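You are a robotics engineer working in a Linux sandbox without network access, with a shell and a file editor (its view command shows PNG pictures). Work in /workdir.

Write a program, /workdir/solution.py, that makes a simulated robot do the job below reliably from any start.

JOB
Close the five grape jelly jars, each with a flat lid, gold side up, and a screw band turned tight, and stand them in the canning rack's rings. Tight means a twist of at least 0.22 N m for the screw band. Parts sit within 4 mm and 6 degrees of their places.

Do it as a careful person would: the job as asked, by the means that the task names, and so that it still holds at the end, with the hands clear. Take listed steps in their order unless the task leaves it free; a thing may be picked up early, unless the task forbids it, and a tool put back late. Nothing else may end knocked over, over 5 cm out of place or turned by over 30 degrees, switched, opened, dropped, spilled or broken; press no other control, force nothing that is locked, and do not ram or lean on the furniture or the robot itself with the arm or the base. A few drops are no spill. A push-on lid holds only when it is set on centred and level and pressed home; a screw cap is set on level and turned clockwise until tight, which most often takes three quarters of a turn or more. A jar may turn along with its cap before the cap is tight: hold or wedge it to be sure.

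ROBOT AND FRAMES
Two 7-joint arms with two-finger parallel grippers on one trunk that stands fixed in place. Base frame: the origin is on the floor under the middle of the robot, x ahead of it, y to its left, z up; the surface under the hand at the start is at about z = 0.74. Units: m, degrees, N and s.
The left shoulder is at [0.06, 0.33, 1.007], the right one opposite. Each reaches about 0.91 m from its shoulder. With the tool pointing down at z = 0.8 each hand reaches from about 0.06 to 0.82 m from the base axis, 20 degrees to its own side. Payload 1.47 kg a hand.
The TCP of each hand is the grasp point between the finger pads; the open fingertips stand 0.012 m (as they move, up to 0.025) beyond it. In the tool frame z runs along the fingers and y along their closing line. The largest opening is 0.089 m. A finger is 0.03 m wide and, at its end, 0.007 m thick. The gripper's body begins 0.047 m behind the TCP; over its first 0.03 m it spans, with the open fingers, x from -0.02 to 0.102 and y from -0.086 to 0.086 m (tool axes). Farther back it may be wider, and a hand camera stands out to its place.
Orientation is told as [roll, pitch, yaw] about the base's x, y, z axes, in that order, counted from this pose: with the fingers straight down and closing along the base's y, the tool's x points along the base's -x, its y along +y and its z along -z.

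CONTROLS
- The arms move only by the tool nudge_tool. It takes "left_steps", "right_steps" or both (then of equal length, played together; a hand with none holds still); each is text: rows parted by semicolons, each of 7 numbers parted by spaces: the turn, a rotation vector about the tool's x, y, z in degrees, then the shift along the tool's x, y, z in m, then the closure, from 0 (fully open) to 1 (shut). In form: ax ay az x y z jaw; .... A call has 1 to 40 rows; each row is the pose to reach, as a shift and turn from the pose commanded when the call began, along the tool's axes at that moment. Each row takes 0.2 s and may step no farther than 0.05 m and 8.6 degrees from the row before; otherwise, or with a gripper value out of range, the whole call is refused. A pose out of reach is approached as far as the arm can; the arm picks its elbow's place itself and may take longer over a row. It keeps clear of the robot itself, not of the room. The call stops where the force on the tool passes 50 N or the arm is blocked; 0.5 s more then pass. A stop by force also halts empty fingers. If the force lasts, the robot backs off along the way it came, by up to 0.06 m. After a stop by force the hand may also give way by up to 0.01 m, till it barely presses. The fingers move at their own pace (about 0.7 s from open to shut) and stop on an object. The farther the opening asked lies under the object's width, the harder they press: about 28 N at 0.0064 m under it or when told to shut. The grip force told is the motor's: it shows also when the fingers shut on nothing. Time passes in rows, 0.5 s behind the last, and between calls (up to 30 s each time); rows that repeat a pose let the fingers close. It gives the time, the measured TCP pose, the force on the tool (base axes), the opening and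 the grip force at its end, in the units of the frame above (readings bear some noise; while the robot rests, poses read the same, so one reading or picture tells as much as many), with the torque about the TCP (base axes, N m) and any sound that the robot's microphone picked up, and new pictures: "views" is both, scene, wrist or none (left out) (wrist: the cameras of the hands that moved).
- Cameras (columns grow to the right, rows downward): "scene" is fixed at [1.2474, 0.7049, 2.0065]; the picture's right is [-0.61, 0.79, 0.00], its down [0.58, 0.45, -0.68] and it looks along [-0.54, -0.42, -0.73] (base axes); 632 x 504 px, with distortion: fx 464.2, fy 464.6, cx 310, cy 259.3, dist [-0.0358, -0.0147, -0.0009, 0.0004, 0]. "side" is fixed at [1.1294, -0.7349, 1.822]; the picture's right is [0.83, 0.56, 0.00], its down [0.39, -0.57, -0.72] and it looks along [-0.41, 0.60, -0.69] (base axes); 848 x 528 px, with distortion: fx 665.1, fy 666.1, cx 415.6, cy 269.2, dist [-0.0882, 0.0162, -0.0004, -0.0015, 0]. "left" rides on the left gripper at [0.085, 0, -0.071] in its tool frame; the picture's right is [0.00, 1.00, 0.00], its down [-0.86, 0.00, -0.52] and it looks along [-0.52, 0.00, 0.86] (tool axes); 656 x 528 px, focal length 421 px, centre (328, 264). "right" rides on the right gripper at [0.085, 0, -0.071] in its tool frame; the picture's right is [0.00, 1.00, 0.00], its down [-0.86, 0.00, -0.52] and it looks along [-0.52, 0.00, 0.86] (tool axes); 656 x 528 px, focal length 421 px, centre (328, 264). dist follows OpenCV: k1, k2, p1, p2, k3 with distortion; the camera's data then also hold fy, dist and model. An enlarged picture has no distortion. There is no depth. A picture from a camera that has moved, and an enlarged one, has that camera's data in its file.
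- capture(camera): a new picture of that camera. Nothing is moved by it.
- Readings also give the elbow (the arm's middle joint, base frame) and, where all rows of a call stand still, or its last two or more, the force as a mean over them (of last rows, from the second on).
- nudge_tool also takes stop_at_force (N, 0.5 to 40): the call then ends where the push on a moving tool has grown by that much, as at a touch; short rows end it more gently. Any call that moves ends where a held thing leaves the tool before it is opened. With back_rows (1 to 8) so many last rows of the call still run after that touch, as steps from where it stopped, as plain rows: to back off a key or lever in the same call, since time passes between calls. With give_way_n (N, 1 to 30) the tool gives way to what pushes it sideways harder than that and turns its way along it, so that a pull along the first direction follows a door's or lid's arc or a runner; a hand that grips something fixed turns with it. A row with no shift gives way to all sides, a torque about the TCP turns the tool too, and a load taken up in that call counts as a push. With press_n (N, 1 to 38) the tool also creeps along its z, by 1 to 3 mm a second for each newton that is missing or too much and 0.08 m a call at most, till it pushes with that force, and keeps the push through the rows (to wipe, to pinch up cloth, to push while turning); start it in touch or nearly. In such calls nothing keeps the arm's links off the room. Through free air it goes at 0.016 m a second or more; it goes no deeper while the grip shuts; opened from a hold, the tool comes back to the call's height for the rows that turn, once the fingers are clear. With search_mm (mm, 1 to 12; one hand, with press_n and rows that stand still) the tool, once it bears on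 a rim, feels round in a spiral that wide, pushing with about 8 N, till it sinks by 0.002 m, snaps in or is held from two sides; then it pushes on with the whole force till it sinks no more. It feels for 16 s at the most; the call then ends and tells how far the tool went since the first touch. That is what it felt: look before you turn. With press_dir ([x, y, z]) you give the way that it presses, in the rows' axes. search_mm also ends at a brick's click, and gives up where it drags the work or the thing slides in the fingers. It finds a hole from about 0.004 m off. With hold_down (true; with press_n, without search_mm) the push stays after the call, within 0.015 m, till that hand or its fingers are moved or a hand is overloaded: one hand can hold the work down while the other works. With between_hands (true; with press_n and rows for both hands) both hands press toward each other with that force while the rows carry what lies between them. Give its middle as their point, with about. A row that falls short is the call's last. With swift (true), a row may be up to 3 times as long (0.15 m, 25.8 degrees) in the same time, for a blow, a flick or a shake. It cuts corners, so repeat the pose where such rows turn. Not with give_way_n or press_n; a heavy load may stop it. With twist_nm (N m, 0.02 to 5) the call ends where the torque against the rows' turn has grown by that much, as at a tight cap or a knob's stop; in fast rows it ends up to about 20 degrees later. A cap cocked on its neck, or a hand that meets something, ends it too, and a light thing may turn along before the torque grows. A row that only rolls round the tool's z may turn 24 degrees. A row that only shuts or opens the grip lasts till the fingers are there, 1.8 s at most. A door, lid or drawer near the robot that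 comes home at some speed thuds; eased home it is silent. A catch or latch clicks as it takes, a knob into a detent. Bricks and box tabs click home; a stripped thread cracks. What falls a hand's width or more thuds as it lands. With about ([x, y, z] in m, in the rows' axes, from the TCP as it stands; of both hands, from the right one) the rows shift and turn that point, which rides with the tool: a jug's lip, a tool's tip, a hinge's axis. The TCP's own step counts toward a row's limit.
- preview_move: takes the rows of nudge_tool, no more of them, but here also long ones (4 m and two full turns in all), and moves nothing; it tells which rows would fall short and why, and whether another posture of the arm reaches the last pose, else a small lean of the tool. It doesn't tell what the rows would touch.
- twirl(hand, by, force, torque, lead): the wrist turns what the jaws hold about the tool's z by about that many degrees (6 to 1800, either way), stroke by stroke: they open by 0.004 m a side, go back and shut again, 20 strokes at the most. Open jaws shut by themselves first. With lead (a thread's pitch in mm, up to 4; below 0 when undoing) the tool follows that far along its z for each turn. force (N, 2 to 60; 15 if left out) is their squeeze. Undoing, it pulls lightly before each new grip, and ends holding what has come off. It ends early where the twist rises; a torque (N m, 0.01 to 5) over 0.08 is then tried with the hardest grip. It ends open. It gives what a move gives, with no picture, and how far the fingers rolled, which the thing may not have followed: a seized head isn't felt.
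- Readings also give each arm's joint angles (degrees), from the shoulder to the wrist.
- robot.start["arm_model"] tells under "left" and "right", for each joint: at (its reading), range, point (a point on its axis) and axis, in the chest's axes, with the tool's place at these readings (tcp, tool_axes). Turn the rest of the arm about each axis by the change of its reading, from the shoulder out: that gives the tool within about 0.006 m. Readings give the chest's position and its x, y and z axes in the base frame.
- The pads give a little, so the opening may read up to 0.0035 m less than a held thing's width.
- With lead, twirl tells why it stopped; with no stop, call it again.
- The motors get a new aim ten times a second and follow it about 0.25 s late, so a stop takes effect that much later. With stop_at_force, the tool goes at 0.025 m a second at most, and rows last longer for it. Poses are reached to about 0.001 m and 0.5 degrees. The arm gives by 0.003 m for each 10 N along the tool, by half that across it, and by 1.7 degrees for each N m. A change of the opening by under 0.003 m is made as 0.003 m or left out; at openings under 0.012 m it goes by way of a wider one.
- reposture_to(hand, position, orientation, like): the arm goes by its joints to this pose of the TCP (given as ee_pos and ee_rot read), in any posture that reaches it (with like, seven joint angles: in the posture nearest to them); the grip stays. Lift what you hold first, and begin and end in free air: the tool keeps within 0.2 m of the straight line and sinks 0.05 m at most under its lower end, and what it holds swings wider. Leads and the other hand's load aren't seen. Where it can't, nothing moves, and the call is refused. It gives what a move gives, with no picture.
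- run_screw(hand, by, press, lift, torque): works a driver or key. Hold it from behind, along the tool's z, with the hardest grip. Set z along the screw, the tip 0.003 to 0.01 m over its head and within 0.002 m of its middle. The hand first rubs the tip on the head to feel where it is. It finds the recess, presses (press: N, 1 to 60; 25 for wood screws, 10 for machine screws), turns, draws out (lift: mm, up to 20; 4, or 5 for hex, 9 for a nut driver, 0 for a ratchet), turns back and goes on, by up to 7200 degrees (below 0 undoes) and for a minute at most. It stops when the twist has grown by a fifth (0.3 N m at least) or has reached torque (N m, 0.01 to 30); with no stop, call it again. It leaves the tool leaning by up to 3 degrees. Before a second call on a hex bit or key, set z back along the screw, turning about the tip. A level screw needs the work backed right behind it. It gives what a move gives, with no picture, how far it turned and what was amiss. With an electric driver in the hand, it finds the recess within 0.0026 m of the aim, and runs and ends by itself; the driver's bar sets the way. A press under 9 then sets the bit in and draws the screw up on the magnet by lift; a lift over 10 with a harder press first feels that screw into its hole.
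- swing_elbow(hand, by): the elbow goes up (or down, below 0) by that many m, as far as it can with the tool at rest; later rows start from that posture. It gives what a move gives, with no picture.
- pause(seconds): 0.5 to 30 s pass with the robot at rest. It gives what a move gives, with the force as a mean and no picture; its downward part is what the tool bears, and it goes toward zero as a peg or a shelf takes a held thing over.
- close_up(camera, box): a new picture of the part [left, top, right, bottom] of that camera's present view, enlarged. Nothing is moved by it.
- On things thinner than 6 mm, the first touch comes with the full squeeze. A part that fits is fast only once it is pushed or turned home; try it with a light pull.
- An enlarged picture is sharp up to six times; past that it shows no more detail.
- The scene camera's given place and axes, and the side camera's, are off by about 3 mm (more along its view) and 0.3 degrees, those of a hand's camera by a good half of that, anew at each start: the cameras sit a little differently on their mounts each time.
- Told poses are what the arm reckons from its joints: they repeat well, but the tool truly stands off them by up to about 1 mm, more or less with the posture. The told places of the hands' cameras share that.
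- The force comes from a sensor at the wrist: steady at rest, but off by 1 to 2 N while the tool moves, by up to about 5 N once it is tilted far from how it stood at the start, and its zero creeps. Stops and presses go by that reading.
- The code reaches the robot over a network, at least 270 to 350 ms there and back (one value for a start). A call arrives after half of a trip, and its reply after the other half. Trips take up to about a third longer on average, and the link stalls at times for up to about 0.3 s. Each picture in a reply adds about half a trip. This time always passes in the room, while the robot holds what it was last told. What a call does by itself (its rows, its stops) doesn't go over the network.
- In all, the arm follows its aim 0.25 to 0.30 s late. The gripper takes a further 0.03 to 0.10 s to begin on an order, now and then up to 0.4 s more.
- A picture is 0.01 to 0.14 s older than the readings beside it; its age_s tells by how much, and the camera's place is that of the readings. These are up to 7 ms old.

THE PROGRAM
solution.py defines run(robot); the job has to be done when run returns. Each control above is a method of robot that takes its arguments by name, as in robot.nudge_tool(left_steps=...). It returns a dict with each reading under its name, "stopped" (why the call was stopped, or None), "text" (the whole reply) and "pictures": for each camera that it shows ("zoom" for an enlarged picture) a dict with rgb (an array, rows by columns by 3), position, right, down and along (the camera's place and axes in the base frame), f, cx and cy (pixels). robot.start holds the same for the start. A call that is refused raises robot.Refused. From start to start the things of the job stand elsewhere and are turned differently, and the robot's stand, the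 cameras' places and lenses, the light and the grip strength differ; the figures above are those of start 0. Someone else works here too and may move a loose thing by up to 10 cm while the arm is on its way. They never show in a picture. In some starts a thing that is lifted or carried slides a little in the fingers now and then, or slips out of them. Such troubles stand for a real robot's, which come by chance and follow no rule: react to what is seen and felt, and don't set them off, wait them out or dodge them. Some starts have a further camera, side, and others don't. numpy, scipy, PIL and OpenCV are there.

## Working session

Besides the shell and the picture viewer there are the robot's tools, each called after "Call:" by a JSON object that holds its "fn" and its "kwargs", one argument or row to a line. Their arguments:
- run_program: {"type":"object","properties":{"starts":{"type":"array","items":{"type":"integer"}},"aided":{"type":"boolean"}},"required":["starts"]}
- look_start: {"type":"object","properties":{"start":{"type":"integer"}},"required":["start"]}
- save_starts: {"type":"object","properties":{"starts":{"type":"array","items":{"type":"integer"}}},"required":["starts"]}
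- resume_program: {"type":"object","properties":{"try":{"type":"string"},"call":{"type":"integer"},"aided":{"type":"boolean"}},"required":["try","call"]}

Start 0 reads:
clock: 0.0
left_ee_pos: [0.4866, 0.3237, 1.0499]
left_ee_rot: [0.1, 0.0, 0.1]
left_wrist_force: [0.0, 0.0, 0.0]
left_torque: [0.0, 0.0, 0.0]
left_width: 0.0888
left_grip_force: 0.0
left_joint angles: [71.6, -23.4, -59.3, 113.5, -20.4, 79.7, -161.6]
left_elbow: [0.0738, 0.4311, 1.2869]
right_ee_pos: [0.4368, -0.1515, 1.056]
right_ee_rot: [0.0, 0.0, -0.1]
right_wrist_force: [0.0, 0.0, 0.0]
right_torque: [0.0, 0.0, 0.0]
right_width: 0.0888
right_grip_force: 0.0
right_joint angles: [86.3, -21.3, -51.4, 114.5, -16.7, 79.6, -139.9]
right_elbow: [0.0961, -0.4082, 1.292]
chest position: [0.0001, 0.0, 1.0071]
chest axes: [[1.0, 0.0, 0.0], [0.0, 1.0, 0.0], [0.0, 0.0, 1.0]]
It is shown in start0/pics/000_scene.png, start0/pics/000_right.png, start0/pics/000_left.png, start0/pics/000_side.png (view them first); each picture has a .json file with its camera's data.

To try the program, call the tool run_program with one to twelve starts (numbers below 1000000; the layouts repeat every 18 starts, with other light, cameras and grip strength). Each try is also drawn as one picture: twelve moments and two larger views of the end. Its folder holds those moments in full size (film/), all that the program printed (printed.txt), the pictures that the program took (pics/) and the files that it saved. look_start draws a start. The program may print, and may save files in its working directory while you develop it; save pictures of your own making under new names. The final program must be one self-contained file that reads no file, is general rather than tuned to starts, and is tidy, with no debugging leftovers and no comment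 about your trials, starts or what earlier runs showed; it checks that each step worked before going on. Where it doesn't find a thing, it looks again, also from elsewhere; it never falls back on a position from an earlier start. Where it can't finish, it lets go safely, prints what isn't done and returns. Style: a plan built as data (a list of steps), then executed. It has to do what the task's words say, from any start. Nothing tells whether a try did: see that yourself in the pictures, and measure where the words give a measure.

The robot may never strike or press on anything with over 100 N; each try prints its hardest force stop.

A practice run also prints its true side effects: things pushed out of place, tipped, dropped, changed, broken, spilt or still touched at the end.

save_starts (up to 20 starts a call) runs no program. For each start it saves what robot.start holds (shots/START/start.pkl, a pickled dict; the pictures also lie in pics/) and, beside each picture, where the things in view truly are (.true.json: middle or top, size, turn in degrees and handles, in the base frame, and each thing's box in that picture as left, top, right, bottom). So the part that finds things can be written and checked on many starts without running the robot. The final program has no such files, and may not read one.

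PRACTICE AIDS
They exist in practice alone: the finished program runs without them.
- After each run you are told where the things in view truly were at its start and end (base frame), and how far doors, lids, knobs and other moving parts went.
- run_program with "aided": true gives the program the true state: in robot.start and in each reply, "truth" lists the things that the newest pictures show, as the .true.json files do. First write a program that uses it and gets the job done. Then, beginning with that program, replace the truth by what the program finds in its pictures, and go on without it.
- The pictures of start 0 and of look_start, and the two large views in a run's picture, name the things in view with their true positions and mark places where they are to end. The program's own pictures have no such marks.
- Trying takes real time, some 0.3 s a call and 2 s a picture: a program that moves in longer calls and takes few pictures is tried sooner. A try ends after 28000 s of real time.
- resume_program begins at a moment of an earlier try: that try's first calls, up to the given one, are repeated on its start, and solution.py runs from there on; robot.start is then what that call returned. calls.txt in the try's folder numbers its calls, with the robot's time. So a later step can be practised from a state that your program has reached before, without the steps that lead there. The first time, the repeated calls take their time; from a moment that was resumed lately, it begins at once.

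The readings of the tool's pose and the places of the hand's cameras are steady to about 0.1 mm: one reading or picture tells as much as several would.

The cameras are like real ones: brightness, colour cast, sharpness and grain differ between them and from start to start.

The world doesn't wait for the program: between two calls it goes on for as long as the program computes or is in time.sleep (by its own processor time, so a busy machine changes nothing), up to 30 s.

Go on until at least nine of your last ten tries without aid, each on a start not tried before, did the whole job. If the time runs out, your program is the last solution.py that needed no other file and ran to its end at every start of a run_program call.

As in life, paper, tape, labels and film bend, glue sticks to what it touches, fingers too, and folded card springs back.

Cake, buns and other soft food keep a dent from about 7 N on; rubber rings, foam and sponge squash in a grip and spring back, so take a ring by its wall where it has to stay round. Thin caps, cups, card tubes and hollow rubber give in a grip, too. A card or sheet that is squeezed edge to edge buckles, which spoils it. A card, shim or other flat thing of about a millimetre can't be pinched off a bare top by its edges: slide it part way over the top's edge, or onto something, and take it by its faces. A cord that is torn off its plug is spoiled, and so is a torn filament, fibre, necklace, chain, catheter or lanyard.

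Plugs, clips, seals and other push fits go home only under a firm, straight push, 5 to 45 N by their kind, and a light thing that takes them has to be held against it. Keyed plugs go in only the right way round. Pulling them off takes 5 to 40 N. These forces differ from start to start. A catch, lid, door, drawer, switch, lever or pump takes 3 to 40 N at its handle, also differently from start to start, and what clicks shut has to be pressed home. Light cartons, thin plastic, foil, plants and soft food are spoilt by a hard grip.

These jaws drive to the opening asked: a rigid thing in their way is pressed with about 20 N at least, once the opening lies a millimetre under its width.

```bash
cd /workdir; ls -laR . | head -50; cat start0/pics/*.json; nproc; free -g; python3 -c "import numpy, scipy, cv2, PIL; print(numpy.__version__, scipy.__version__, cv2.__version__, PIL.__version__)"; python3 --version
```

```text
.:
total 16
drwxr-xr-x  4 agent agent 4096 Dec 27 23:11 .
drwxr-xr-x 22 root  root  4096 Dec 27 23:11 ..
drwxr-xr-x  2 agent agent 4096 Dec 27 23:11 pics
drwxr-xr-x  3 agent agent 4096 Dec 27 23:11 start0

./pics:
total 8
drwxr-xr-x 2 agent agent 4096 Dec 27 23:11 .
drwxr-xr-x 4 agent agent 4096 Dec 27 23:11 ..

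./start0:
total 12
drwxr-xr-x 3 agent agent 4096 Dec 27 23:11 .
drwxr-xr-x 4 agent agent 4096 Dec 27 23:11 ..
drwxr-xr-x 2 agent agent 4096 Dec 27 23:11 pics

./start0/pics:
total 2196
drwxr-xr-x 2 agent agent   4096 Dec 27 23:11 .
drwxr-xr-x 3 agent agent   4096 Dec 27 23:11 ..
-rw-r--r-- 1 agent agent    189 Jan  1  1970 000_left.json
-rw-r--r-- 1 agent agent 469480 Jan  1  1970 000_left.png
-rw-r--r-- 1 agent agent    193 Jan  1  1970 000_right.json
-rw-r--r-- 1 agent agent 507345 Jan  1  1970 000_right.png
-rw-r--r-- 1 agent agent    276 Jan  1  1970 000_scene.json
-rw-r--r-- 1 agent agent 562366 Jan  1  1970 000_scene.png
-rw-r--r-- 1 agent agent    274 Jan  1  1970 000_side.json
-rw-r--r-- 1 agent agent 679362 Jan  1  1970 000_side.png
{"position": [0.402, 0.3236, 1.1198], "right": [-0.002, 1.0, 0.0017], "down": [0.856, 0.0009, 0.517], "along": [0.517, 0.0024, -0.856], "f": 420.8, "cx": 328.0, "cy": 264.0, "age_s": 0.097}{"position": [0.3508, -0.1504, 1.1261], "right": [0.0002, 1.0, 0.0001], "down": [0.8564, -0.0002, 0.5164], "along": [0.5164, 0.0, -0.8564], "f": 420.8, "cx": 328.0, "cy": 264.0, "age_s": 0.075}{"position": [1.2474, 0.7049, 2.0065], "right": [-0.614, 0.7893, 0.0], "down": [0.5775, 0.4493, -0.6816], "along": [-0.538, -0.4185, -0.7317], "f": 464.2, "cx": 310.0, "cy": 259.3, "fy": 464.6, "dist": [-0.0358, -0.0147, -0.0009, 0.0004, 0], "model": "radial", "age_s": 0.075}{"position": [1.1294, -0.7349, 1.822], "right": [0.828, 0.5608, 0.0], "down": [0.3878, -0.5727, -0.7222], "along": [-0.405, 0.598, -0.6916], "f": 665.1, "cx": 415.6, "cy": 269.2, "fy": 666.1, "dist": [-0.0882, 0.0162, -0.0004, -0.0015, 0], "model": "radial", "age_s": 0.082}2
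               total        used        free      shared  buff/cache   available
Mem:               3           0           3           0           0           3
Swap:              0           0           0
2.3.5 1.16.1 4.12.0 12.3.0
Python 3.13.15
```

View /workdir/start0/pics/000_scene.png

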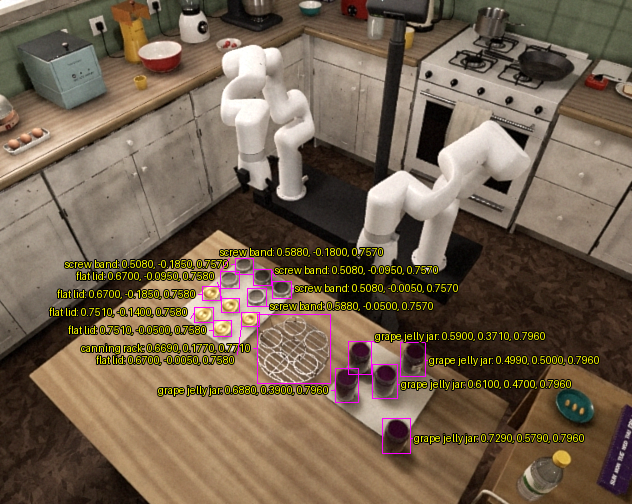

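View /workdir/start0/pics/000_side.png

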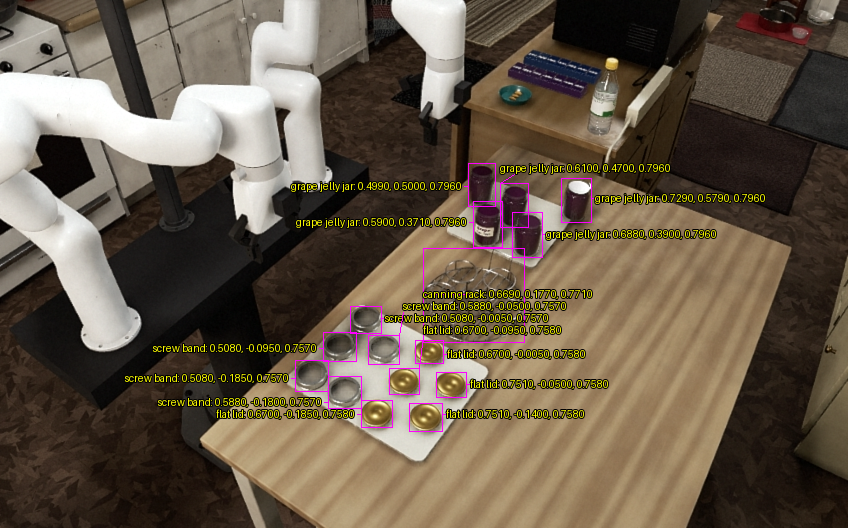

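View /workdir/start0/pics/000_left.png

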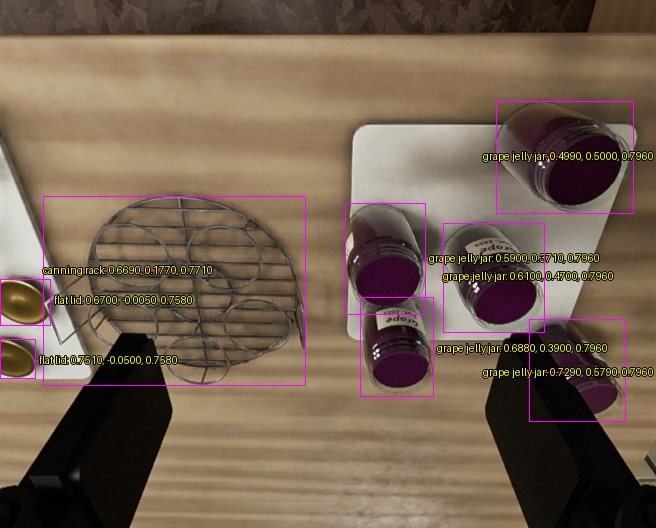

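View /workdir/start0/pics/000_right.png

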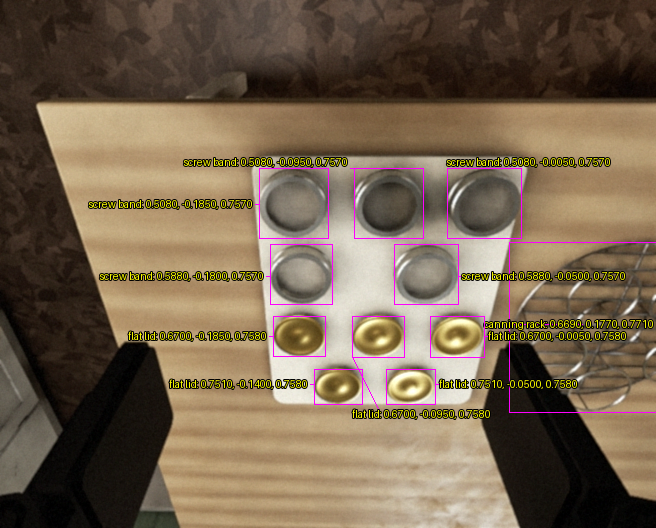

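Call:
{"fn": "save_starts", "kwargs": {
  "starts": [0,1,2,3,4,5,6,7,8,9,10,11,12,13,14,15,16,17]
}}

```text
shots/0: start.pkl, pics/000_scene.true.json, pics/000_right.true.json, pics/000_left.true.json, pics/000_side.true.json
shots/1: start.pkl, pics/000_scene.true.json, pics/000_right.true.json, pics/000_left.true.json, pics/000_side.true.json
shots/2: start.pkl, pics/000_scene.true.json, pics/000_right.true.json, pics/000_left.true.json, pics/000_side.true.json
shots/3: start.pkl, pics/000_scene.true.json, pics/000_right.true.json, pics/000_left.true.json, pics/000_side.true.json
shots/4: start.pkl, pics/000_scene.true.json, pics/000_right.true.json, pics/000_left.true.json, pics/000_side.true.json
shots/5: start.pkl, pics/000_scene.true.json, pics/000_right.true.json, pics/000_left.true.json, pics/000_side.true.json
shots/6: start.pkl, pics/000_scene.true.json, pics/000_right.true.json, pics/000_left.true.json, pics/000_side.true.json
shots/7: start.pkl, pics/000_scene.true.json, pics/000_right.true.json, pics/000_left.true.json, pics/000_side.true.json
shots/8: start.pkl, pics/000_scene.true.json, pics/000_right.true.json, pics/000_left.true.json, pics/000_side.true.json
shots/9: start.pkl, pics/000_scene.true.json, pics/000_right.true.json, pics/000_left.true.json, pics/000_side.true.json
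shots/10: start.pkl, pics/000_scene.true.json, pics/000_right.true.json, pics/000_left.true.json, pics/000_side.true.json
shots/11: start.pkl, pics/000_scene.true.json, pics/000_right.true.json, pics/000_left.true.json, pics/000_side.true.json
shots/12: start.pkl, pics/000_scene.true.json, pics/000_right.true.json, pics/000_left.true.json, pics/000_side.true.json
shots/13: start.pkl, pics/000_scene.true.json, pics/000_right.true.json, pics/000_left.true.json, pics/000_side.true.json
shots/14: start.pkl, pics/000_scene.true.json, pics/000_right.true.json, pics/000_left.true.json, pics/000_side.true.json
shots/15: start.pkl, pics/000_scene.true.json, pics/000_right.true.json, pics/000_left.true.json, pics/000_side.true.json
shots/16: start.pkl, pics/000_scene.true.json, pics/000_right.true.json, pics/000_left.true.json, pics/000_side.true.json
shots/17: start.pkl, pics/000_scene.true.json, pics/000_right.true.json, pics/000_left.true.json, pics/000_side.true.json
```

```bash
cd /workdir; ls shots/0/pics; cat shots/0/pics/000_scene.true.json; echo; python3 -c "
import pickle,numpy as np
s=pickle.load(open('shots/0/start.pkl','rb'))
for k,v in s.items():
    if k=='pictures':
        for c,p in v.items(): print(c,{a:(b.shape if hasattr(b,'shape') else b) for a,b in p.items()})
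    else: print(k,':',v)
"
```

```text
000_left.json
000_left.png
000_left.true.json
000_right.json
000_right.png
000_right.true.json
000_scene.json
000_scene.png
000_scene.true.json
000_side.json
000_side.png
000_side.true.json
{"time_s": 0.0, "things": [{"name": "canning rack", "centre": [0.669, 0.177, 0.771], "size": [0.249, 0.226, 0.062], "yaw": -92.0, "tilt": 0, "foot_top_z": [0.74, 0.802], "box": [257, 314, 330, 383]}, {"name": "grape jelly jar", "centre": [0.499, 0.5, 0.796], "size": [0.064, 0.064, 0.096], "yaw": 160.0, "tilt": 0, "foot_top_z": [0.748, 0.844], "box": [400, 342, 425, 376]}, {"name": "flat lid", "centre": [0.67, -0.005, 0.758], "size": [0.06, 0.06, 0.004], "yaw": -90.0, "tilt": 0, "foot_top_z": [0.756, 0.76], "box": [241, 312, 259, 326]}, {"name": "grape jelly jar", "centre": [0.59, 0.371, 0.796], "size": [0.064, 0.064, 0.096], "yaw": 11.0, "tilt": 0, "foot_top_z": [0.748, 0.844], "box": [348, 341, 371, 374]}, {"name": "flat lid", "centre": [0.67, -0.095, 0.758], "size": [0.06, 0.06, 0.004], "yaw": -90.0, "tilt": 0, "foot_top_z": [0.756, 0.76], "box": [221, 298, 239, 312]}, {"name": "grape jelly jar", "centre": [0.61, 0.47, 0.796], "size": [0.064, 0.064, 0.096], "yaw": -90.0, "tilt": 0, "foot_top_z": [0.748, 0.844], "box": [372, 364, 397, 398]}, {"name": "flat lid", "centre": [0.67, -0.185, 0.758], "size": [0.06, 0.06, 0.004], "yaw": -90.0, "tilt": 0, "foot_top_z": [0.756, 0.76], "box": [202, 286, 220, 300]}, {"name": "grape jelly jar", "centre": [0.729, 0.579, 0.796], "size": [0.064, 0.064, 0.096], "yaw": -150.0, "tilt": 0, "foot_top_z": [0.748, 0.844], "box": [382, 418, 410, 453]}, {"name": "flat lid", "centre": [0.751, -0.05, 0.758], "size": [0.06, 0.06, 0.004], "yaw": -90.0, "tilt": 0, "foot_top_z": [0.756, 0.76], "box": [213, 320, 231, 336]},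 {"name": "grape jelly jar", "centre": [0.688, 0.39, 0.796], "size": [0.064, 0.064, 0.096], "yaw": -98.0, "tilt": 0, "foot_top_z": [0.748, 0.844], "box": [335, 368, 358, 402]}, {"name": "flat lid", "centre": [0.751, -0.14, 0.758], "size": [0.06, 0.06, 0.004], "yaw": -90.0, "tilt": 0, "foot_top_z": [0.756, 0.76], "box": [194, 307, 213, 322]}, {"name": "screw band", "centre": [0.508, -0.005, 0.757], "size": [0.066, 0.066, 0.018], "yaw": -90.0, "tilt": 0, "foot_top_z": [0.748, 0.765], "box": [272, 281, 291, 298]}, {"name": "screw band", "centre": [0.508, -0.095, 0.757], "size": [0.066, 0.066, 0.018], "yaw": -90.0, "tilt": 0, "foot_top_z": [0.748, 0.765], "box": [253, 269, 271, 285]}, {"name": "screw band", "centre": [0.508, -0.185, 0.757], "size": [0.066, 0.066, 0.018], "yaw": -90.0, "tilt": 0, "foot_top_z": [0.748, 0.765], "box": [235, 258, 253, 274]}, {"name": "screw band", "centre": [0.588, -0.05, 0.757], "size": [0.066, 0.066, 0.018], "yaw": -90.0, "tilt": 0, "foot_top_z": [0.748, 0.765], "box": [247, 288, 266, 306]}, {"name": "screw band", "centre": [0.588, -0.18, 0.757], "size": [0.066, 0.066, 0.018], "yaw": 177.0, "tilt": 0, "foot_top_z": [0.748, 0.765], "box": [220, 271, 239, 288]}]}
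stopped : None
text : clock: 0.0
left_ee_pos: [0.4866, 0.3237, 1.0499]
left_ee_rot: [0.1, 0.0, 0.1]
left_wrist_force: [0.0, 0.0, 0.0]
left_torque: [0.0, 0.0, 0.0]
left_width: 0.0888
left_grip_force: 0.0
left_joint angles: [71.6, -23.4, -59.3, 113.5, -20.4, 79.7, -161.6]
left_elbow: [0.0738, 0.4311, 1.2869]
right_ee_pos: [0.4368, -0.1515, 1.056]
right_ee_rot: [0.0, 0.0, -0.1]
right_wrist_force: [0.0, 0.0, 0.0]
right_torque: [0.0, 0.0, 0.0]
right_width: 0.0888
right_grip_force: 0.0
right_joint angles: [86.3, -21.3, -51.4, 114.5, -16.7, 79.6, -139.9]
right_elbow: [0.0961, -0.4082, 1.292]
chest position: [0.0001, 0.0, 1.0071]
chest axes: [[1.0, 0.0, 0.0], [0.0, 1.0, 0.0], [0.0, 0.0, 1.0]]
clock : 0.0
left_ee_pos : [0.4866, 0.3237, 1.0499]
left_ee_rot : [0.1, 0.0, 0.1]
left_wrist_force : [0.0, 0.0, 0.0]
left_torque : [0.0, 0.0, 0.0]
left_width : 0.0888
left_grip_force : 0.0
left_joint angles : [71.6, -23.4, -59.3, 113.5, -20.4, 79.7, -161.6]
left_elbow : [0.0738, 0.4311, 1.2869]
right_ee_pos : [0.4368, -0.1515, 1.056]
right_ee_rot : [0.0, 0.0, -0.1]
right_wrist_force : [0.0, 0.0, 0.0]
right_torque : [0.0, 0.0, 0.0]
right_width : 0.0888
right_grip_force : 0.0
right_joint angles : [86.3, -21.3, -51.4, 114.5, -16.7, 79.6, -139.9]
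right_elbow : [0.0961, -0.4082, 1.292]
chest position : [0.0001, 0.0, 1.0071]
chest axes : [[1.0, 0.0, 0.0], [0.0, 1.0, 0.0], [0.0, 0.0, 1.0]]
scene {'position': (3,), 'right': (3,), 'down': (3,), 'along': (3,), 'f': 464.2, 'cx': 310.0, 'cy': 259.3, 'fy': 464.6, 'dist': (5,), 'model': 'radial', 'age_s': 0.075, 'rgb': (504, 632, 3)}
right {'position': (3,), 'right': (3,), 'down': (3,), 'along': (3,), 'f': 420.8, 'cx': 328.0, 'cy': 264.0, 'age_s': 0.075, 'rgb': (528, 656, 3)}
left {'position': (3,), 'right': (3,), 'down': (3,), 'along': (3,), 'f': 420.8, 'cx': 328.0, 'cy': 264.0, 'age_s': 0.097, 'rgb': (528, 656, 3)}
side {'position': (3,), 'right': (3,), 'down': (3,), 'along': (3,), 'f': 665.1, 'cx': 415.6, 'cy': 269.2, 'fy': 666.1, 'dist': (5,), 'model': 'radial', 'age_s': 0.082, 'rgb': (528, 848, 3)}
arm_model : {'left': {'at': [71.6, -23.4, -59.31, 113.46, -20.39, 79.69, -161.63], 'range': [[-175.0, 175.0], [-116.0, 118.0], [-175.0, 175.0], [-3.0, 181.0], [-175.0, 175.0], [-95.0, 178.0], [-175.0, 175.0]], 'point': [[0.06, 0.33, 0.0], [0.06, 0.33, 0.0], [0.0233, 0.4404, 0.2689], [0.0739, 0.4313, 0.2796], [0.4146, 0.347, 0.2896], [0.4146, 0.347, 0.2896], [0.4868, 0.3233, 0.1925]], 'axis': [[0.0, 0.0, -1.0], [0.9489, 0.3157, 0.0], [0.1253, -0.3768, -0.9178], [0.2351, 0.91, -0.3415], [-0.9341, 0.3087, 0.1795], [0.314, 0.9494, 0.0013], [0.0002, -0.0015, 1.0]], 'slides': [False, False, False, False, False, False, False], 'tcp': [0.4867, 0.3235, 0.0427], 'tool_axes': [[-1.0, -0.0011, 0.0002], [-0.0011, 1.0, 0.0015], [-0.0002, 0.0015, -1.0]]}, 'right': {'at': [86.32, -21.27, -51.42, 114.54, -16.73, 79.6, -139.93], 'range': [[-175.0, 175.0], [-116.0, 118.0], [-175.0, 175.0], [-3.0, 181.0], [-175.0, 175.0], [-95.0, 178.0], [-175.0, 175.0]], 'point': [[0.06, -0.33, 0.0], [0.06, -0.33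, 0.0], [0.0532, -0.4361, 0.273], [0.0961, -0.4082, 0.2849], [0.3788, -0.2002, 0.2958], [0.3788, -0.2002, 0.2958], [0.4369, -0.1513, 0.1988]], 'axis': [[0.0, 0.0, 1.0], [-0.9979, 0.0642, 0.0], [-0.0233, -0.362, 0.9319], [-0.5756, 0.767, 0.2836], [0.7533, 0.6323, -0.1812], [-0.6429, 0.766, 0.0004], [-0.0009, -0.0002, -1.0]], 'slides': [False, False, False, False, False, False, False], 'tcp': [0.4368, -0.1514, 0.049], 'tool_axes': [[-1.0, 0.0012, 0.0009], [0.0012, 1.0, -0.0002], [-0.0009, -0.0002, -1.0]]}}
```

```bash
cd /workdir; cat > summ.py <<'E'
import pickle,json,glob,numpy as np
for i in range(18):
    s=pickle.load(open(f'shots/{i}/start.pkl','rb'))
    th={}
    for f in glob.glob(f'shots/{i}/pics/*.true.json'):
        for t in json.load(open(f))['things']:
            th[(t['name'],tuple(t['centre']))]=t
    print('== start',i,list(s['pictures']),{c:p['rgb'].shape[:2] for c,p in s['pictures'].items()}, 'f',[p['f'] for p in s['pictures'].values()])
    print('  L',s['left_ee_pos'],s['left_ee_rot'],s['left_joint angles'],'R',s['right_ee_pos'],s['right_ee_rot'],s['right_joint angles'],s['chest position'], s['pictures']['scene']['position'])
    names=sorted(set(k[0] for k in th))
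    for n in names:
        ts=[t for k,t in th.items() if k[0]==n]
        print('  ',n,len(ts),set(tuple(t['size']) for t in ts),set(tuple(t['foot_top_z']) for t in ts),set(t['tilt'] for t in ts),[tuple(t['centre'][:2]) for t in ts], ts[0]['yaw'] if 'rack' in n else '')
E
python3 summ.py
```

```text
== start 0 ['scene', 'right', 'left', 'side'] {'scene': (504, 632), 'right': (528, 656), 'left': (528, 656), 'side': (528, 848)} f [464.2, 420.8, 420.8, 665.1]
  L [0.4866, 0.3237, 1.0499] [0.1, 0.0, 0.1] [71.6, -23.4, -59.3, 113.5, -20.4, 79.7, -161.6] R [0.4368, -0.1515, 1.056] [0.0, 0.0, -0.1] [86.3, -21.3, -51.4, 114.5, -16.7, 79.6, -139.9] [0.0001, 0.0, 1.0071] [1.2474 0.7049 2.0065]
   canning rack 1 {(0.249, 0.226, 0.062)} {(0.74, 0.802)} {0} [(0.669, 0.177)] -92.0
   flat lid 5 {(0.06, 0.06, 0.004)} {(0.756, 0.76)} {0} [(0.67, -0.005), (0.67, -0.095), (0.67, -0.185), (0.751, -0.05), (0.751, -0.14)] 
   grape jelly jar 5 {(0.064, 0.064, 0.096)} {(0.748, 0.844)} {0} [(0.499, 0.5), (0.59, 0.371), (0.61, 0.47), (0.729, 0.579), (0.688, 0.39)] 
   screw band 5 {(0.066, 0.066, 0.018)} {(0.748, 0.765)} {0} [(0.508, -0.005), (0.508, -0.095), (0.508, -0.185), (0.588, -0.05), (0.588, -0.18)] 
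== start 1 ['scene', 'right', 'left', 'side'] {'scene': (504, 632), 'right': (528, 656), 'left': (528, 656), 'side': (528, 848)} f [538.9, 420.8, 420.8, 665.1]
  L [0.4639, 0.257, 1.0054] [0.0, 0.0, 0.0] [77.6, -26.4, -57.6, 122.9, -23.1, 73.4, -150.2] R [0.4251, -0.1835, 1.0277] [0.0, 0.0, 0.0] [81.5, -27.6, -49.3, 123.0, -21.2, 76.7, -139.3] [-0.0, -0.0, 1.007] [0.8496 0.6602 1.8791]
   canning rack 1 {(0.249, 0.226, 0.062)} {(0.74, 0.802)} {0} [(0.648, 0.135)] -10.0
   flat lid 5 {(0.06, 0.06, 0.004)} {(0.756, 0.76)} {0} [(0.62, -0.055), (0.62, -0.145), (0.62, -0.235), (0.701, -0.1), (0.701, -0.19)] 
   grape jelly jar 5 {(0.064, 0.064, 0.096)} {(0.748, 0.844)} {0} [(0.451, 0.438), (0.482, 0.34), (0.56, 0.42), (0.63, 0.518), (0.622, 0.325)] 
   screw band 5 {(0.066, 0.066, 0.018)} {(0.748, 0.765)} {0} [(0.458, -0.055), (0.458, -0.145), (0.458, -0.235), (0.538, -0.1), (0.538, -0.19)] 
== start 2 ['scene', 'right', 'left', 'side'] {'scene': (504, 632), 'right': (528, 656), 'left': (528, 656), 'side': (528, 848)} f [356.3, 420.8, 420.8, 665.1]
  L [0.4433, 0.1331, 1.0083] [0.0, 0.0, -0.1] [40.9, -9.0, -12.8, 119.6, -2.2, 69.1, -151.1] R [0.4138, -0.2062, 1.0194] [0.0, 0.0, 0.0] [79.4, -32.9, -48.4, 127.0, -24.6, 77.5, -138.4] [-0.0002, 0.0001, 1.0069] [0.4197 0.3539 2.327 ]
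   canning rack 1 {(0.249, 0.226, 0.062)} {(0.74, 0.802)} {0} [(0.629, 0.041)] 84.0
   flat lid 5 {(0.06, 0.06, 0.004)} {(0.756, 0.76)} {0} [(0.62, -0.153), (0.621, -0.243), (0.622, -0.333), (0.701, -0.198), (0.702, -0.288)] 
   grape jelly jar 5 {(0.064, 0.064, 0.096)} {(0.748, 0.844)} {0} [(0.497, 0.416), (0.467, 0.249), (0.56, 0.32), (0.672, 0.425), (0.638, 0.24)] 
   screw band 5 {(0.066, 0.066, 0.018)} {(0.748, 0.765)} {0} [(0.458, -0.155), (0.459, -0.245), (0.46, -0.335), (0.538, -0.199), (0.539, -0.289)] 
== start 3 ['scene', 'right', 'left', 'side'] {'scene': (504, 632), 'right': (528, 656), 'left': (528, 656), 'side': (528, 848)} f [656.4, 420.8, 420.8, 665.1]
  L [0.3935, 0.243, 1.0892] [0.0, 0.1, 0.0] [60.0, -32.4, -33.0, 120.8, -16.9, 87.4, -147.9] R [0.457, -0.0733, 1.041] [0.0, 0.0, 0.0] [27.7, -1.3, 5.2, 106.3, 0.1, 75.0, -147.2] [0.0001, 0.0001, 1.0069] [ 1.4529 -0.5915  1.9896]
   canning rack 1 {(0.249, 0.226, 0.062)} {(0.74, 0.802)} {0} [(0.661, 0.201)] 4.0
   flat lid 5 {(0.06, 0.06, 0.004)} {(0.756, 0.76)} {0} [(0.67, -0.005), (0.67, -0.095), (0.67, -0.185), (0.751, -0.05), (0.751, -0.14)] 
   grape jelly jar 5 {(0.064, 0.064, 0.096)} {(0.748, 0.844)} {0} [(0.609, 0.573), (0.532, 0.39), (0.61, 0.47), (0.73, 0.482), (0.709, 0.384)] 
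   screw band 5 {(0.066, 0.066, 0.018)} {(0.748, 0.765)} {0} [(0.508, -0.005), (0.508, -0.095), (0.508, -0.185), (0.588, -0.05), (0.588, -0.14)] 
== start 4 ['scene', 'right', 'left', 'side'] {'scene': (504, 632), 'right': (528, 656), 'left': (528, 656), 'side': (528, 848)} f [656.4, 420.8, 420.8, 665.1]
  L [0.4794, 0.2359, 1.0039] [0.2, -0.1, 0.0] [91.1, -28.0, -66.6, 119.1, -26.9, 74.6, -145.2] R [0.4453, -0.1266, 1.0371] [0.0, 0.0, 0.0] [46.9, -8.8, -17.7, 114.4, -2.8, 74.0, -149.8] [-0.0, -0.0002, 1.0069] [ 1.5856 -0.6166  1.9272]
   canning rack 1 {(0.249, 0.226, 0.062)} {(0.74, 0.802)} {0} [(0.71, 0.136)] -89.0
   flat lid 5 {(0.06, 0.06, 0.004)} {(0.756, 0.76)} {0} [(0.715, -0.05), (0.718, -0.14), (0.721, -0.23), (0.798, -0.093), (0.8, -0.183)] 
   grape jelly jar 5 {(0.064, 0.064, 0.096)} {(0.748, 0.844), (0.738, 0.848)} {0, 13} [(0.635, 0.51), (0.623, 0.325), (0.66, 0.42), (0.801, 0.509), (0.752, 0.352)] 
   screw band 5 {(0.066, 0.066, 0.018)} {(0.748, 0.765)} {0} [(0.553, -0.055), (0.556, -0.145), (0.559, -0.235), (0.635, -0.098), (0.637, -0.188)] 
== start 5 ['scene', 'right', 'left', 'side'] {'scene': (504, 632), 'right': (528, 656), 'left': (528, 656), 'side': (528, 848)} f [651.2, 420.8, 420.8, 665.1]
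  L [0.4288, 0.3184, 1.0484] [0.0, 0.0, 0.0] [67.5, -37.9, -49.0, 123.2, -27.8, 84.5, -151.8] R [0.4416, -0.1387, 1.0] [0.0, 0.0, 0.0] [65.6, -11.7, -36.2, 121.4, -7.4, 68.2, -147.2] [-0.0001, -0.0, 1.0069] [1.0914 0.2734 1.817 ]
   canning rack 1 {(0.249, 0.226, 0.062)} {(0.74, 0.802)} {0} [(0.683, 0.189)] -91.0
   flat lid 5 {(0.06, 0.06, 0.004)} {(0.756, 0.76)} {0} [(0.67, -0.005), (0.67, -0.095), (0.67, -0.185), (0.751, -0.05), (0.751, -0.14)] 
   grape jelly jar 5 {(0.064, 0.064, 0.096)} {(0.748, 0.844)} {0} [(0.608, 0.572), (0.558, 0.375), (0.602, 0.471), (0.72, 0.551), (0.696, 0.427)] 
   screw band 5 {(0.066, 0.066, 0.018)} {(0.748, 0.765)} {0} [(0.508, -0.005), (0.508, -0.095), (0.508, -0.185), (0.588, -0.05), (0.588, -0.14)] 
== start 6 ['scene', 'right', 'left', 'side'] {'scene': (504, 632), 'right': (528, 656), 'left': (528, 656), 'side': (528, 848)} f [356.7, 420.8, 420.8, 665.1]
  L [0.4596, 0.2387, 0.9956] [0.3, 0.0, -0.2] [79.5, -25.6, -57.6, 124.3, -22.9, 71.6, -148.0] R [0.443, -0.1342, 1.0114] [0.1, 0.0, 0.0] [59.2, -10.5, -29.8, 119.3, -5.5, 69.9, -148.3] [-0.0001, -0.0001, 1.0071] [0.8983 0.599  1.8891]
   canning rack 1 {(0.249, 0.226, 0.062)} {(0.74, 0.802)} {0} [(0.627, 0.188)] -91.0
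   flat lid 5 {(0.06, 0.06, 0.004)} {(0.756, 0.76)} {0} [(0.62, -0.005), (0.62, -0.095), (0.62, -0.185), (0.701, -0.05), (0.701, -0.14)] 
   grape jelly jar 5 {(0.064, 0.064, 0.096)} {(0.748, 0.844), (0.735, 0.851)} {0, 15} [(0.458, 0.497), (0.496, 0.371), (0.56, 0.47), (0.699, 0.574), (0.642, 0.379)] 
   screw band 5 {(0.066, 0.066, 0.018)} {(0.748, 0.765)} {0} [(0.458, -0.005), (0.458, -0.095), (0.458, -0.185), (0.538, -0.05), (0.538, -0.14)] 
== start 7 ['scene', 'right', 'left', 'side'] {'scene': (504, 632), 'right': (528, 656), 'left': (528, 656), 'side': (528, 848)} f [348.6, 420.8, 420.8, 665.1]
  L [0.4352, 0.1578, 1.0229] [0.0, 0.0, 0.0] [39.7, -13.0, -13.7, 121.0, -3.2, 71.6, -152.6] R [0.5152, -0.2027, 0.9851] [0.0, -0.1, 0.0] [-68.7, 25.1, 95.2, 112.9, -26.5, 71.5, -144.0] [-0.0, -0.0, 1.0069] [0.581  0.4111 2.2842]
   canning rack 1 {(0.249, 0.226, 0.062)} {(0.74, 0.802)} {0} [(0.676, 0.076)] -91.0
   flat lid 5 {(0.06, 0.06, 0.004)} {(0.756, 0.76)} {0} [(0.67, -0.105), (0.67, -0.195), (0.67, -0.285), (0.751, -0.15), (0.751, -0.24)] 
   grape jelly jar 5 {(0.064, 0.064, 0.096)} {(0.748, 0.844), (0.736, 0.85)} {0, 13} [(0.493, 0.474), (0.532, 0.29), (0.61, 0.37), (0.751, 0.467), (0.706, 0.275)] 
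   screw band 5 {(0.066, 0.066, 0.018)} {(0.748, 0.765)} {0} [(0.508, -0.105), (0.508, -0.195), (0.508, -0.285), (0.588, -0.15), (0.588, -0.24)] 
== start 8 ['scene', 'right', 'left', 'side'] {'scene': (504, 632), 'right': (528, 656), 'left': (528, 656), 'side': (528, 848)} f [427.2, 420.8, 420.8, 665.1]
  L [0.4233, 0.1869, 1.0627] [0.0, 0.0, 0.0] [38.8, -17.8, -14.6, 118.7, -4.5, 78.6, -154.3] R [0.4143, -0.208, 1.0467] [0.2, 0.0, -0.2] [79.8, -33.5, -47.1, 123.0, -23.9, 81.8, -138.4] [-0.0002, 0.0, 1.0069] [0.8984 0.5805 2.3219]
   canning rack 1 {(0.249, 0.226, 0.062)} {(0.74, 0.802)} {0} [(0.593, 0.098)] -89.0
   flat lid 5 {(0.06, 0.06, 0.004)} {(0.756, 0.76)} {0} [(0.62, -0.105), (0.62, -0.195), (0.62, -0.285), (0.701, -0.15), (0.701, -0.24)] 
   grape jelly jar 5 {(0.064, 0.064, 0.096)} {(0.748, 0.844)} {0} [(0.458, 0.424), (0.475, 0.302), (0.574, 0.375), (0.654, 0.474), (0.649, 0.292)] 
   screw band 5 {(0.066, 0.066, 0.018)} {(0.748, 0.765)} {0} [(0.458, -0.105), (0.458, -0.195), (0.458, -0.285), (0.538, -0.15), (0.542, -0.307)] 
== start 9 ['scene', 'right', 'left', 'side'] {'scene': (504, 632), 'right': (528, 656), 'left': (528, 656), 'side': (528, 848)} f [542.6, 420.8, 420.8, 515.3]
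  L [0.4927, 0.4473, 1.0014] [0.1, -0.1, 0.0] [-93.8, -19.3, 70.7, 116.5, 19.2, 71.1, 149.4] R [0.4102, -0.5254, 1.0524] [-0.1, -0.1, 0.0] [-46.9, -15.9, 15.5, 118.7, 4.3, 76.6, 147.0] [0.0, 0.0001, 1.0069] [0.8872 1.0145 1.7414]
   canning rack 1 {(0.249, 0.226, 0.062)} {(0.74, 0.802)} {0} [(0.716, 0.23)] -89.0
   flat lid 5 {(0.06, 0.06, 0.004)} {(0.756, 0.76)} {0} [(0.72, 0.045), (0.72, -0.045), (0.72, -0.135), (0.801, 0.0), (0.801, -0.09)] 
   grape jelly jar 5 {(0.064, 0.064, 0.096)} {(0.748, 0.844), (0.74, 0.836)} {0} [(0.578, 0.616), (0.562, 0.441), (0.654, 0.535), (0.872, 0.603), (0.746, 0.513)] 
   screw band 5 {(0.066, 0.066, 0.018)} {(0.74, 0.77), (0.748, 0.765)} {0, 11} [(0.547, 0.091), (0.558, -0.045), (0.558, -0.135), (0.638, 0.0), (0.638, -0.09)] 
== start 10 ['scene', 'right', 'left', 'side'] {'scene': (504, 632), 'right': (528, 656), 'left': (528, 656), 'side': (528, 848)} f [656.4, 420.8, 420.8, 605.3]
  L [0.4144, 0.2068, 1.021] [0.0, -0.1, 0.1] [38.0, -20.9, -16.2, 128.0, -6.0, 72.2, -155.3] R [0.4437, -0.1314, 0.9926] [0.1, 0.2, 0.1] [47.3, -8.4, -19.0, 121.3, -2.8, 66.8, -150.4] [0.0001, -0.0001, 1.0071] [ 0.7596 -0.6881  2.2812]
   canning rack 1 {(0.249, 0.226, 0.062)} {(0.74, 0.802)} {0} [(0.688, 0.134)] 85.0
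   flat lid 5 {(0.06, 0.06, 0.004)} {(0.756, 0.76)} {0} [(0.67, -0.055), (0.67, -0.145), (0.67, -0.235), (0.751, -0.1), (0.751, -0.19)] 
   grape jelly jar 5 {(0.064, 0.064, 0.096)} {(0.748, 0.844)} {0} [(0.502, 0.411), (0.605, 0.382), (0.638, 0.477), (0.742, 0.49), (0.7, 0.384)] 
   screw band 5 {(0.066, 0.066, 0.018)} {(0.748, 0.765)} {0} [(0.508, -0.055), (0.508, -0.145), (0.508, -0.235), (0.588, -0.1), (0.588, -0.19)] 
== start 11 ['scene', 'right', 'left', 'side'] {'scene': (504, 632), 'right': (528, 656), 'left': (528, 656), 'side': (528, 848)} f [656.4, 420.8, 420.8, 665.1]
  L [0.4381, 0.2669, 1.0751] [0.1, 0.0, 0.0] [65.2, -27.8, -43.4, 117.2, -18.9, 84.2, -152.8] R [0.3716, -0.1235, 1.0811] [0.0, 0.0, 0.0] [60.9, -22.2, -22.1, 118.3, -8.2, 82.5, -138.5] [-0.0, 0.0001, 1.0073] [ 1.0443 -1.1548  1.7718]
   canning rack 1 {(0.249, 0.226, 0.062)} {(0.74, 0.802)} {0} [(0.71, 0.143)] -90.0
   flat lid 5 {(0.06, 0.06, 0.004)} {(0.756, 0.76)} {0} [(0.72, -0.055), (0.72, -0.145), (0.72, -0.235), (0.801, -0.1), (0.801, -0.19)] 
   grape jelly jar 5 {(0.064, 0.064, 0.096)} {(0.748, 0.844)} {0} [(0.591, 0.519), (0.567, 0.394), (0.66, 0.42), (0.78, 0.465), (0.756, 0.348)] 
   screw band 5 {(0.066, 0.066, 0.018)} {(0.74, 0.757), (0.748, 0.765)} {0} [(0.544, 0.02), (0.558, -0.145), (0.558, -0.235), (0.638, -0.1), (0.638, -0.19)] 
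== start 12 ['scene', 'right', 'left', 'side'] {'scene': (504, 632), 'right': (528, 656), 'left': (528, 656), 'side': (528, 848)} f [344.2, 420.8, 420.8, 665.1]
  L [0.5192, 0.255, 0.9797] [0.0, 0.1, 0.0] [-78.6, 22.9, 97.2, 115.2, -24.3, 69.7, -151.9] R [0.3886, -0.559, 1.0594] [0.0, 0.0, 0.0] [-49.8, -15.8, 13.0, 117.6, 3.6, 77.8, 141.9] [0.0001, 0.0001, 1.007] [0.6436 0.4503 2.2092]
   canning rack 1 {(0.249, 0.226, 0.062)} {(0.74, 0.802)} {0} [(0.598, 0.164)] -87.0
   flat lid 5 {(0.06, 0.06, 0.004)} {(0.756, 0.76)} {0} [(0.62, -0.055), (0.62, -0.145), (0.62, -0.235), (0.701, -0.1), (0.701, -0.19)] 
   grape jelly jar 5 {(0.064, 0.064, 0.096)} {(0.748, 0.844)} {0} [(0.479, 0.517), (0.468, 0.406), (0.59, 0.472), (0.716, 0.518), (0.584, 0.378)] 
   screw band 5 {(0.066, 0.066, 0.018)} {(0.748, 0.765)} {0} [(0.458, -0.055), (0.458, -0.145), (0.458, -0.235), (0.538, -0.1), (0.538, -0.19)] 
== start 13 ['scene', 'right', 'left', 'side'] {'scene': (504, 632), 'right': (528, 656), 'left': (528, 656), 'side': (528, 848)} f [356.0, 420.8, 420.8, 665.1]
  L [0.3736, 0.2734, 1.0891] [0.0, 0.0, 0.0] [71.1, -45.0, -38.8, 123.5, -26.4, 94.0, -140.5] R [0.4612, -0.0378, 1.0237] [0.0, 0.0, 0.0] [27.6, 3.5, 8.7, 103.6, -0.6, 73.0, -143.5] [0.0, -0.0001, 1.007] [0.632  0.5637 2.2421]
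   canning rack 1 {(0.249, 0.226, 0.062)} {(0.74, 0.802)} {0} [(0.733, 0.235)] -9.0
   flat lid 5 {(0.06, 0.06, 0.004)} {(0.756, 0.76)} {0} [(0.67, 0.045), (0.67, -0.045), (0.67, -0.135), (0.751, 0.0), (0.751, -0.09)] 
   grape jelly jar 5 {(0.064, 0.064, 0.096)} {(0.748, 0.844)} {0} [(0.54, 0.62), (0.524, 0.439), (0.603, 0.528), (0.727, 0.588), (0.689, 0.462)] 
   screw band 5 {(0.066, 0.066, 0.018)} {(0.738, 0.772), (0.74, 0.767), (0.748, 0.765)} {8, 0, 11} [(0.53, 0.11), (0.508, -0.045), (0.517, -0.183), (0.588, 0.0), (0.588, -0.09)] 
== start 14 ['scene', 'right', 'left', 'side'] {'scene': (504, 632), 'right': (528, 656), 'left': (528, 656), 'side': (528, 848)} f [656.4, 420.8, 420.8, 665.1]
  L [0.4674, 0.2491, 1.0403] [0.1, 0.0, 0.1] [72.5, -22.0, -52.1, 117.3, -17.7, 77.3, -153.3] R [0.4446, -0.1285, 1.0283] [0.0, 0.0, -0.1] [51.5, -9.2, -22.2, 116.0, -3.6, 72.6, -149.2] [0.0, -0.0, 1.0068] [ 0.8485 -0.7817  2.1473]
   canning rack 1 {(0.249, 0.226, 0.062)} {(0.74, 0.802)} {0} [(0.603, 0.148)] -96.0
   flat lid 5 {(0.06, 0.06, 0.004)} {(0.756, 0.76)} {0} [(0.67, -0.055), (0.67, -0.145), (0.67, -0.235), (0.751, -0.1), (0.751, -0.19)] 
   grape jelly jar 5 {(0.064, 0.064, 0.096)} {(0.748, 0.844)} {0} [(0.508, 0.51), (0.527, 0.363), (0.611, 0.437), (0.696, 0.51), (0.616, 0.333)] 
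   screw band 5 {(0.066, 0.066, 0.018)} {(0.748, 0.765)} {0} [(0.508, -0.055), (0.508, -0.145), (0.508, -0.235), (0.588, -0.1), (0.588, -0.19)] 
== start 15 ['scene', 'right', 'left', 'side'] {'scene': (504, 632), 'right': (528, 656), 'left': (528, 656), 'side': (528, 848)} f [635.8, 420.8, 420.8, 665.1]
  L [0.4415, 0.3004, 0.9855] [0.0, 0.0, 0.0] [74.1, -37.1, -57.4, 129.8, -31.7, 74.9, -148.0] R [0.4398, -0.1438, 1.0009] [0.0, 0.0, 0.0] [83.4, -17.1, -51.8, 121.7, -14.2, 69.7, -142.0] [-0.0001, -0.0001, 1.007] [ 1.1943 -0.2877  1.7807]
   canning rack 1 {(0.249, 0.226, 0.062)} {(0.74, 0.802)} {0} [(0.61, 0.14)] -90.0
   flat lid 5 {(0.06, 0.06, 0.004)} {(0.756, 0.76)} {0} [(0.62, -0.055), (0.62, -0.145), (0.62, -0.235), (0.701, -0.1), (0.701, -0.19)] 
   grape jelly jar 5 {(0.064, 0.064, 0.096)} {(0.748, 0.844), (0.736, 0.85)} {0, 13} [(0.482, 0.5), (0.464, 0.402), (0.56, 0.42), (0.701, 0.5), (0.58, 0.313)] 
   screw band 5 {(0.066, 0.066, 0.018)} {(0.748, 0.765)} {0} [(0.458, -0.055), (0.458, -0.145), (0.458, -0.235), (0.538, -0.1), (0.538, -0.19)] 
== start 16 ['scene', 'right', 'left', 'side'] {'scene': (504, 632), 'right': (528, 656), 'left': (528, 656), 'side': (528, 848)} f [392.5, 420.8, 420.8, 665.1]
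  L [0.3678, 0.2809, 1.0783] [0.0, 0.1, 0.0] [79.7, -53.5, -42.1, 125.5, -32.9, 98.1, -133.7] R [0.4989, -0.0818, 1.0805] [0.0, 0.0, 0.0] [8.8, 5.5, 22.1, 92.2, -2.1, 82.7, -148.9] [-0.0001, 0.0, 1.0069] [0.3121 0.5311 2.3355]
   canning rack 1 {(0.249, 0.226, 0.062)} {(0.74, 0.802)} {0} [(0.605, 0.175)] -91.0
   flat lid 5 {(0.06, 0.06, 0.004)} {(0.756, 0.76)} {0} [(0.62, -0.005), (0.62, -0.095), (0.62, -0.185), (0.701, -0.05), (0.701, -0.14)] 
   grape jelly jar 5 {(0.064, 0.064, 0.096)} {(0.748, 0.844)} {0} [(0.482, 0.55), (0.482, 0.39), (0.56, 0.47), (0.638, 0.55), (0.66, 0.373)] 
   screw band 5 {(0.066, 0.066, 0.018)} {(0.748, 0.765)} {0} [(0.458, -0.005), (0.458, -0.095), (0.502, -0.222), (0.538, -0.05), (0.538, -0.14)] 
== start 17 ['scene', 'right', 'left', 'side'] {'scene': (504, 632), 'right': (528, 656), 'left': (528, 656), 'side': (528, 848)} f [598.4, 420.8, 420.8, 665.1]
  L [0.4445, 0.2959, 1.0512] [0.0, 0.0, 0.0] [68.8, -31.7, -49.7, 120.3, -23.9, 82.3, -152.9] R [0.4299, -0.1689, 1.0171] [-0.1, 0.0, 0.1] [82.5, -24.1, -50.4, 122.8, -19.2, 74.0, -139.9] [-0.0002, 0.0001, 1.0069] [0.6621 0.7011 1.9923]
   canning rack 1 {(0.249, 0.226, 0.062)} {(0.74, 0.802)} {0} [(0.624, 0.138)] -92.0
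   flat lid 5 {(0.06, 0.06, 0.004)} {(0.756, 0.76)} {0} [(0.62, -0.055), (0.62, -0.145), (0.62, -0.235), (0.701, -0.1), (0.701, -0.19)] 
   grape jelly jar 5 {(0.064, 0.064, 0.096)} {(0.748, 0.844), (0.738, 0.847)} {0, 12} [(0.453, 0.437), (0.528, 0.328), (0.56, 0.42), (0.703, 0.498), (0.653, 0.356)] 
   screw band 5 {(0.066, 0.066, 0.018)} {(0.738, 0.771), (0.739, 0.768), (0.748, 0.765)} {0, 9, 10} [(0.444, 0.002), (0.458, -0.145), (0.511, -0.286), (0.538, -0.1), (0.538, -0.19)] 
```

```bash
cd /workdir; mkdir -p v; python3 -c "
from PIL import Image
import pickle
for part in range(3):
    W=Image.new('RGB',(1896,1008))
    for j in range(6):
        i=part*6+j
        s=pickle.load(open(f'shots/{i}/start.pkl','rb'))
        W.paste(Image.fromarray(s['pictures']['scene']['rgb']).resize((632,504)),(632*(j%3),504*(j//3)))
    W.save(f'v/scenes{part}.png')
"
```

```text
(no output)
```

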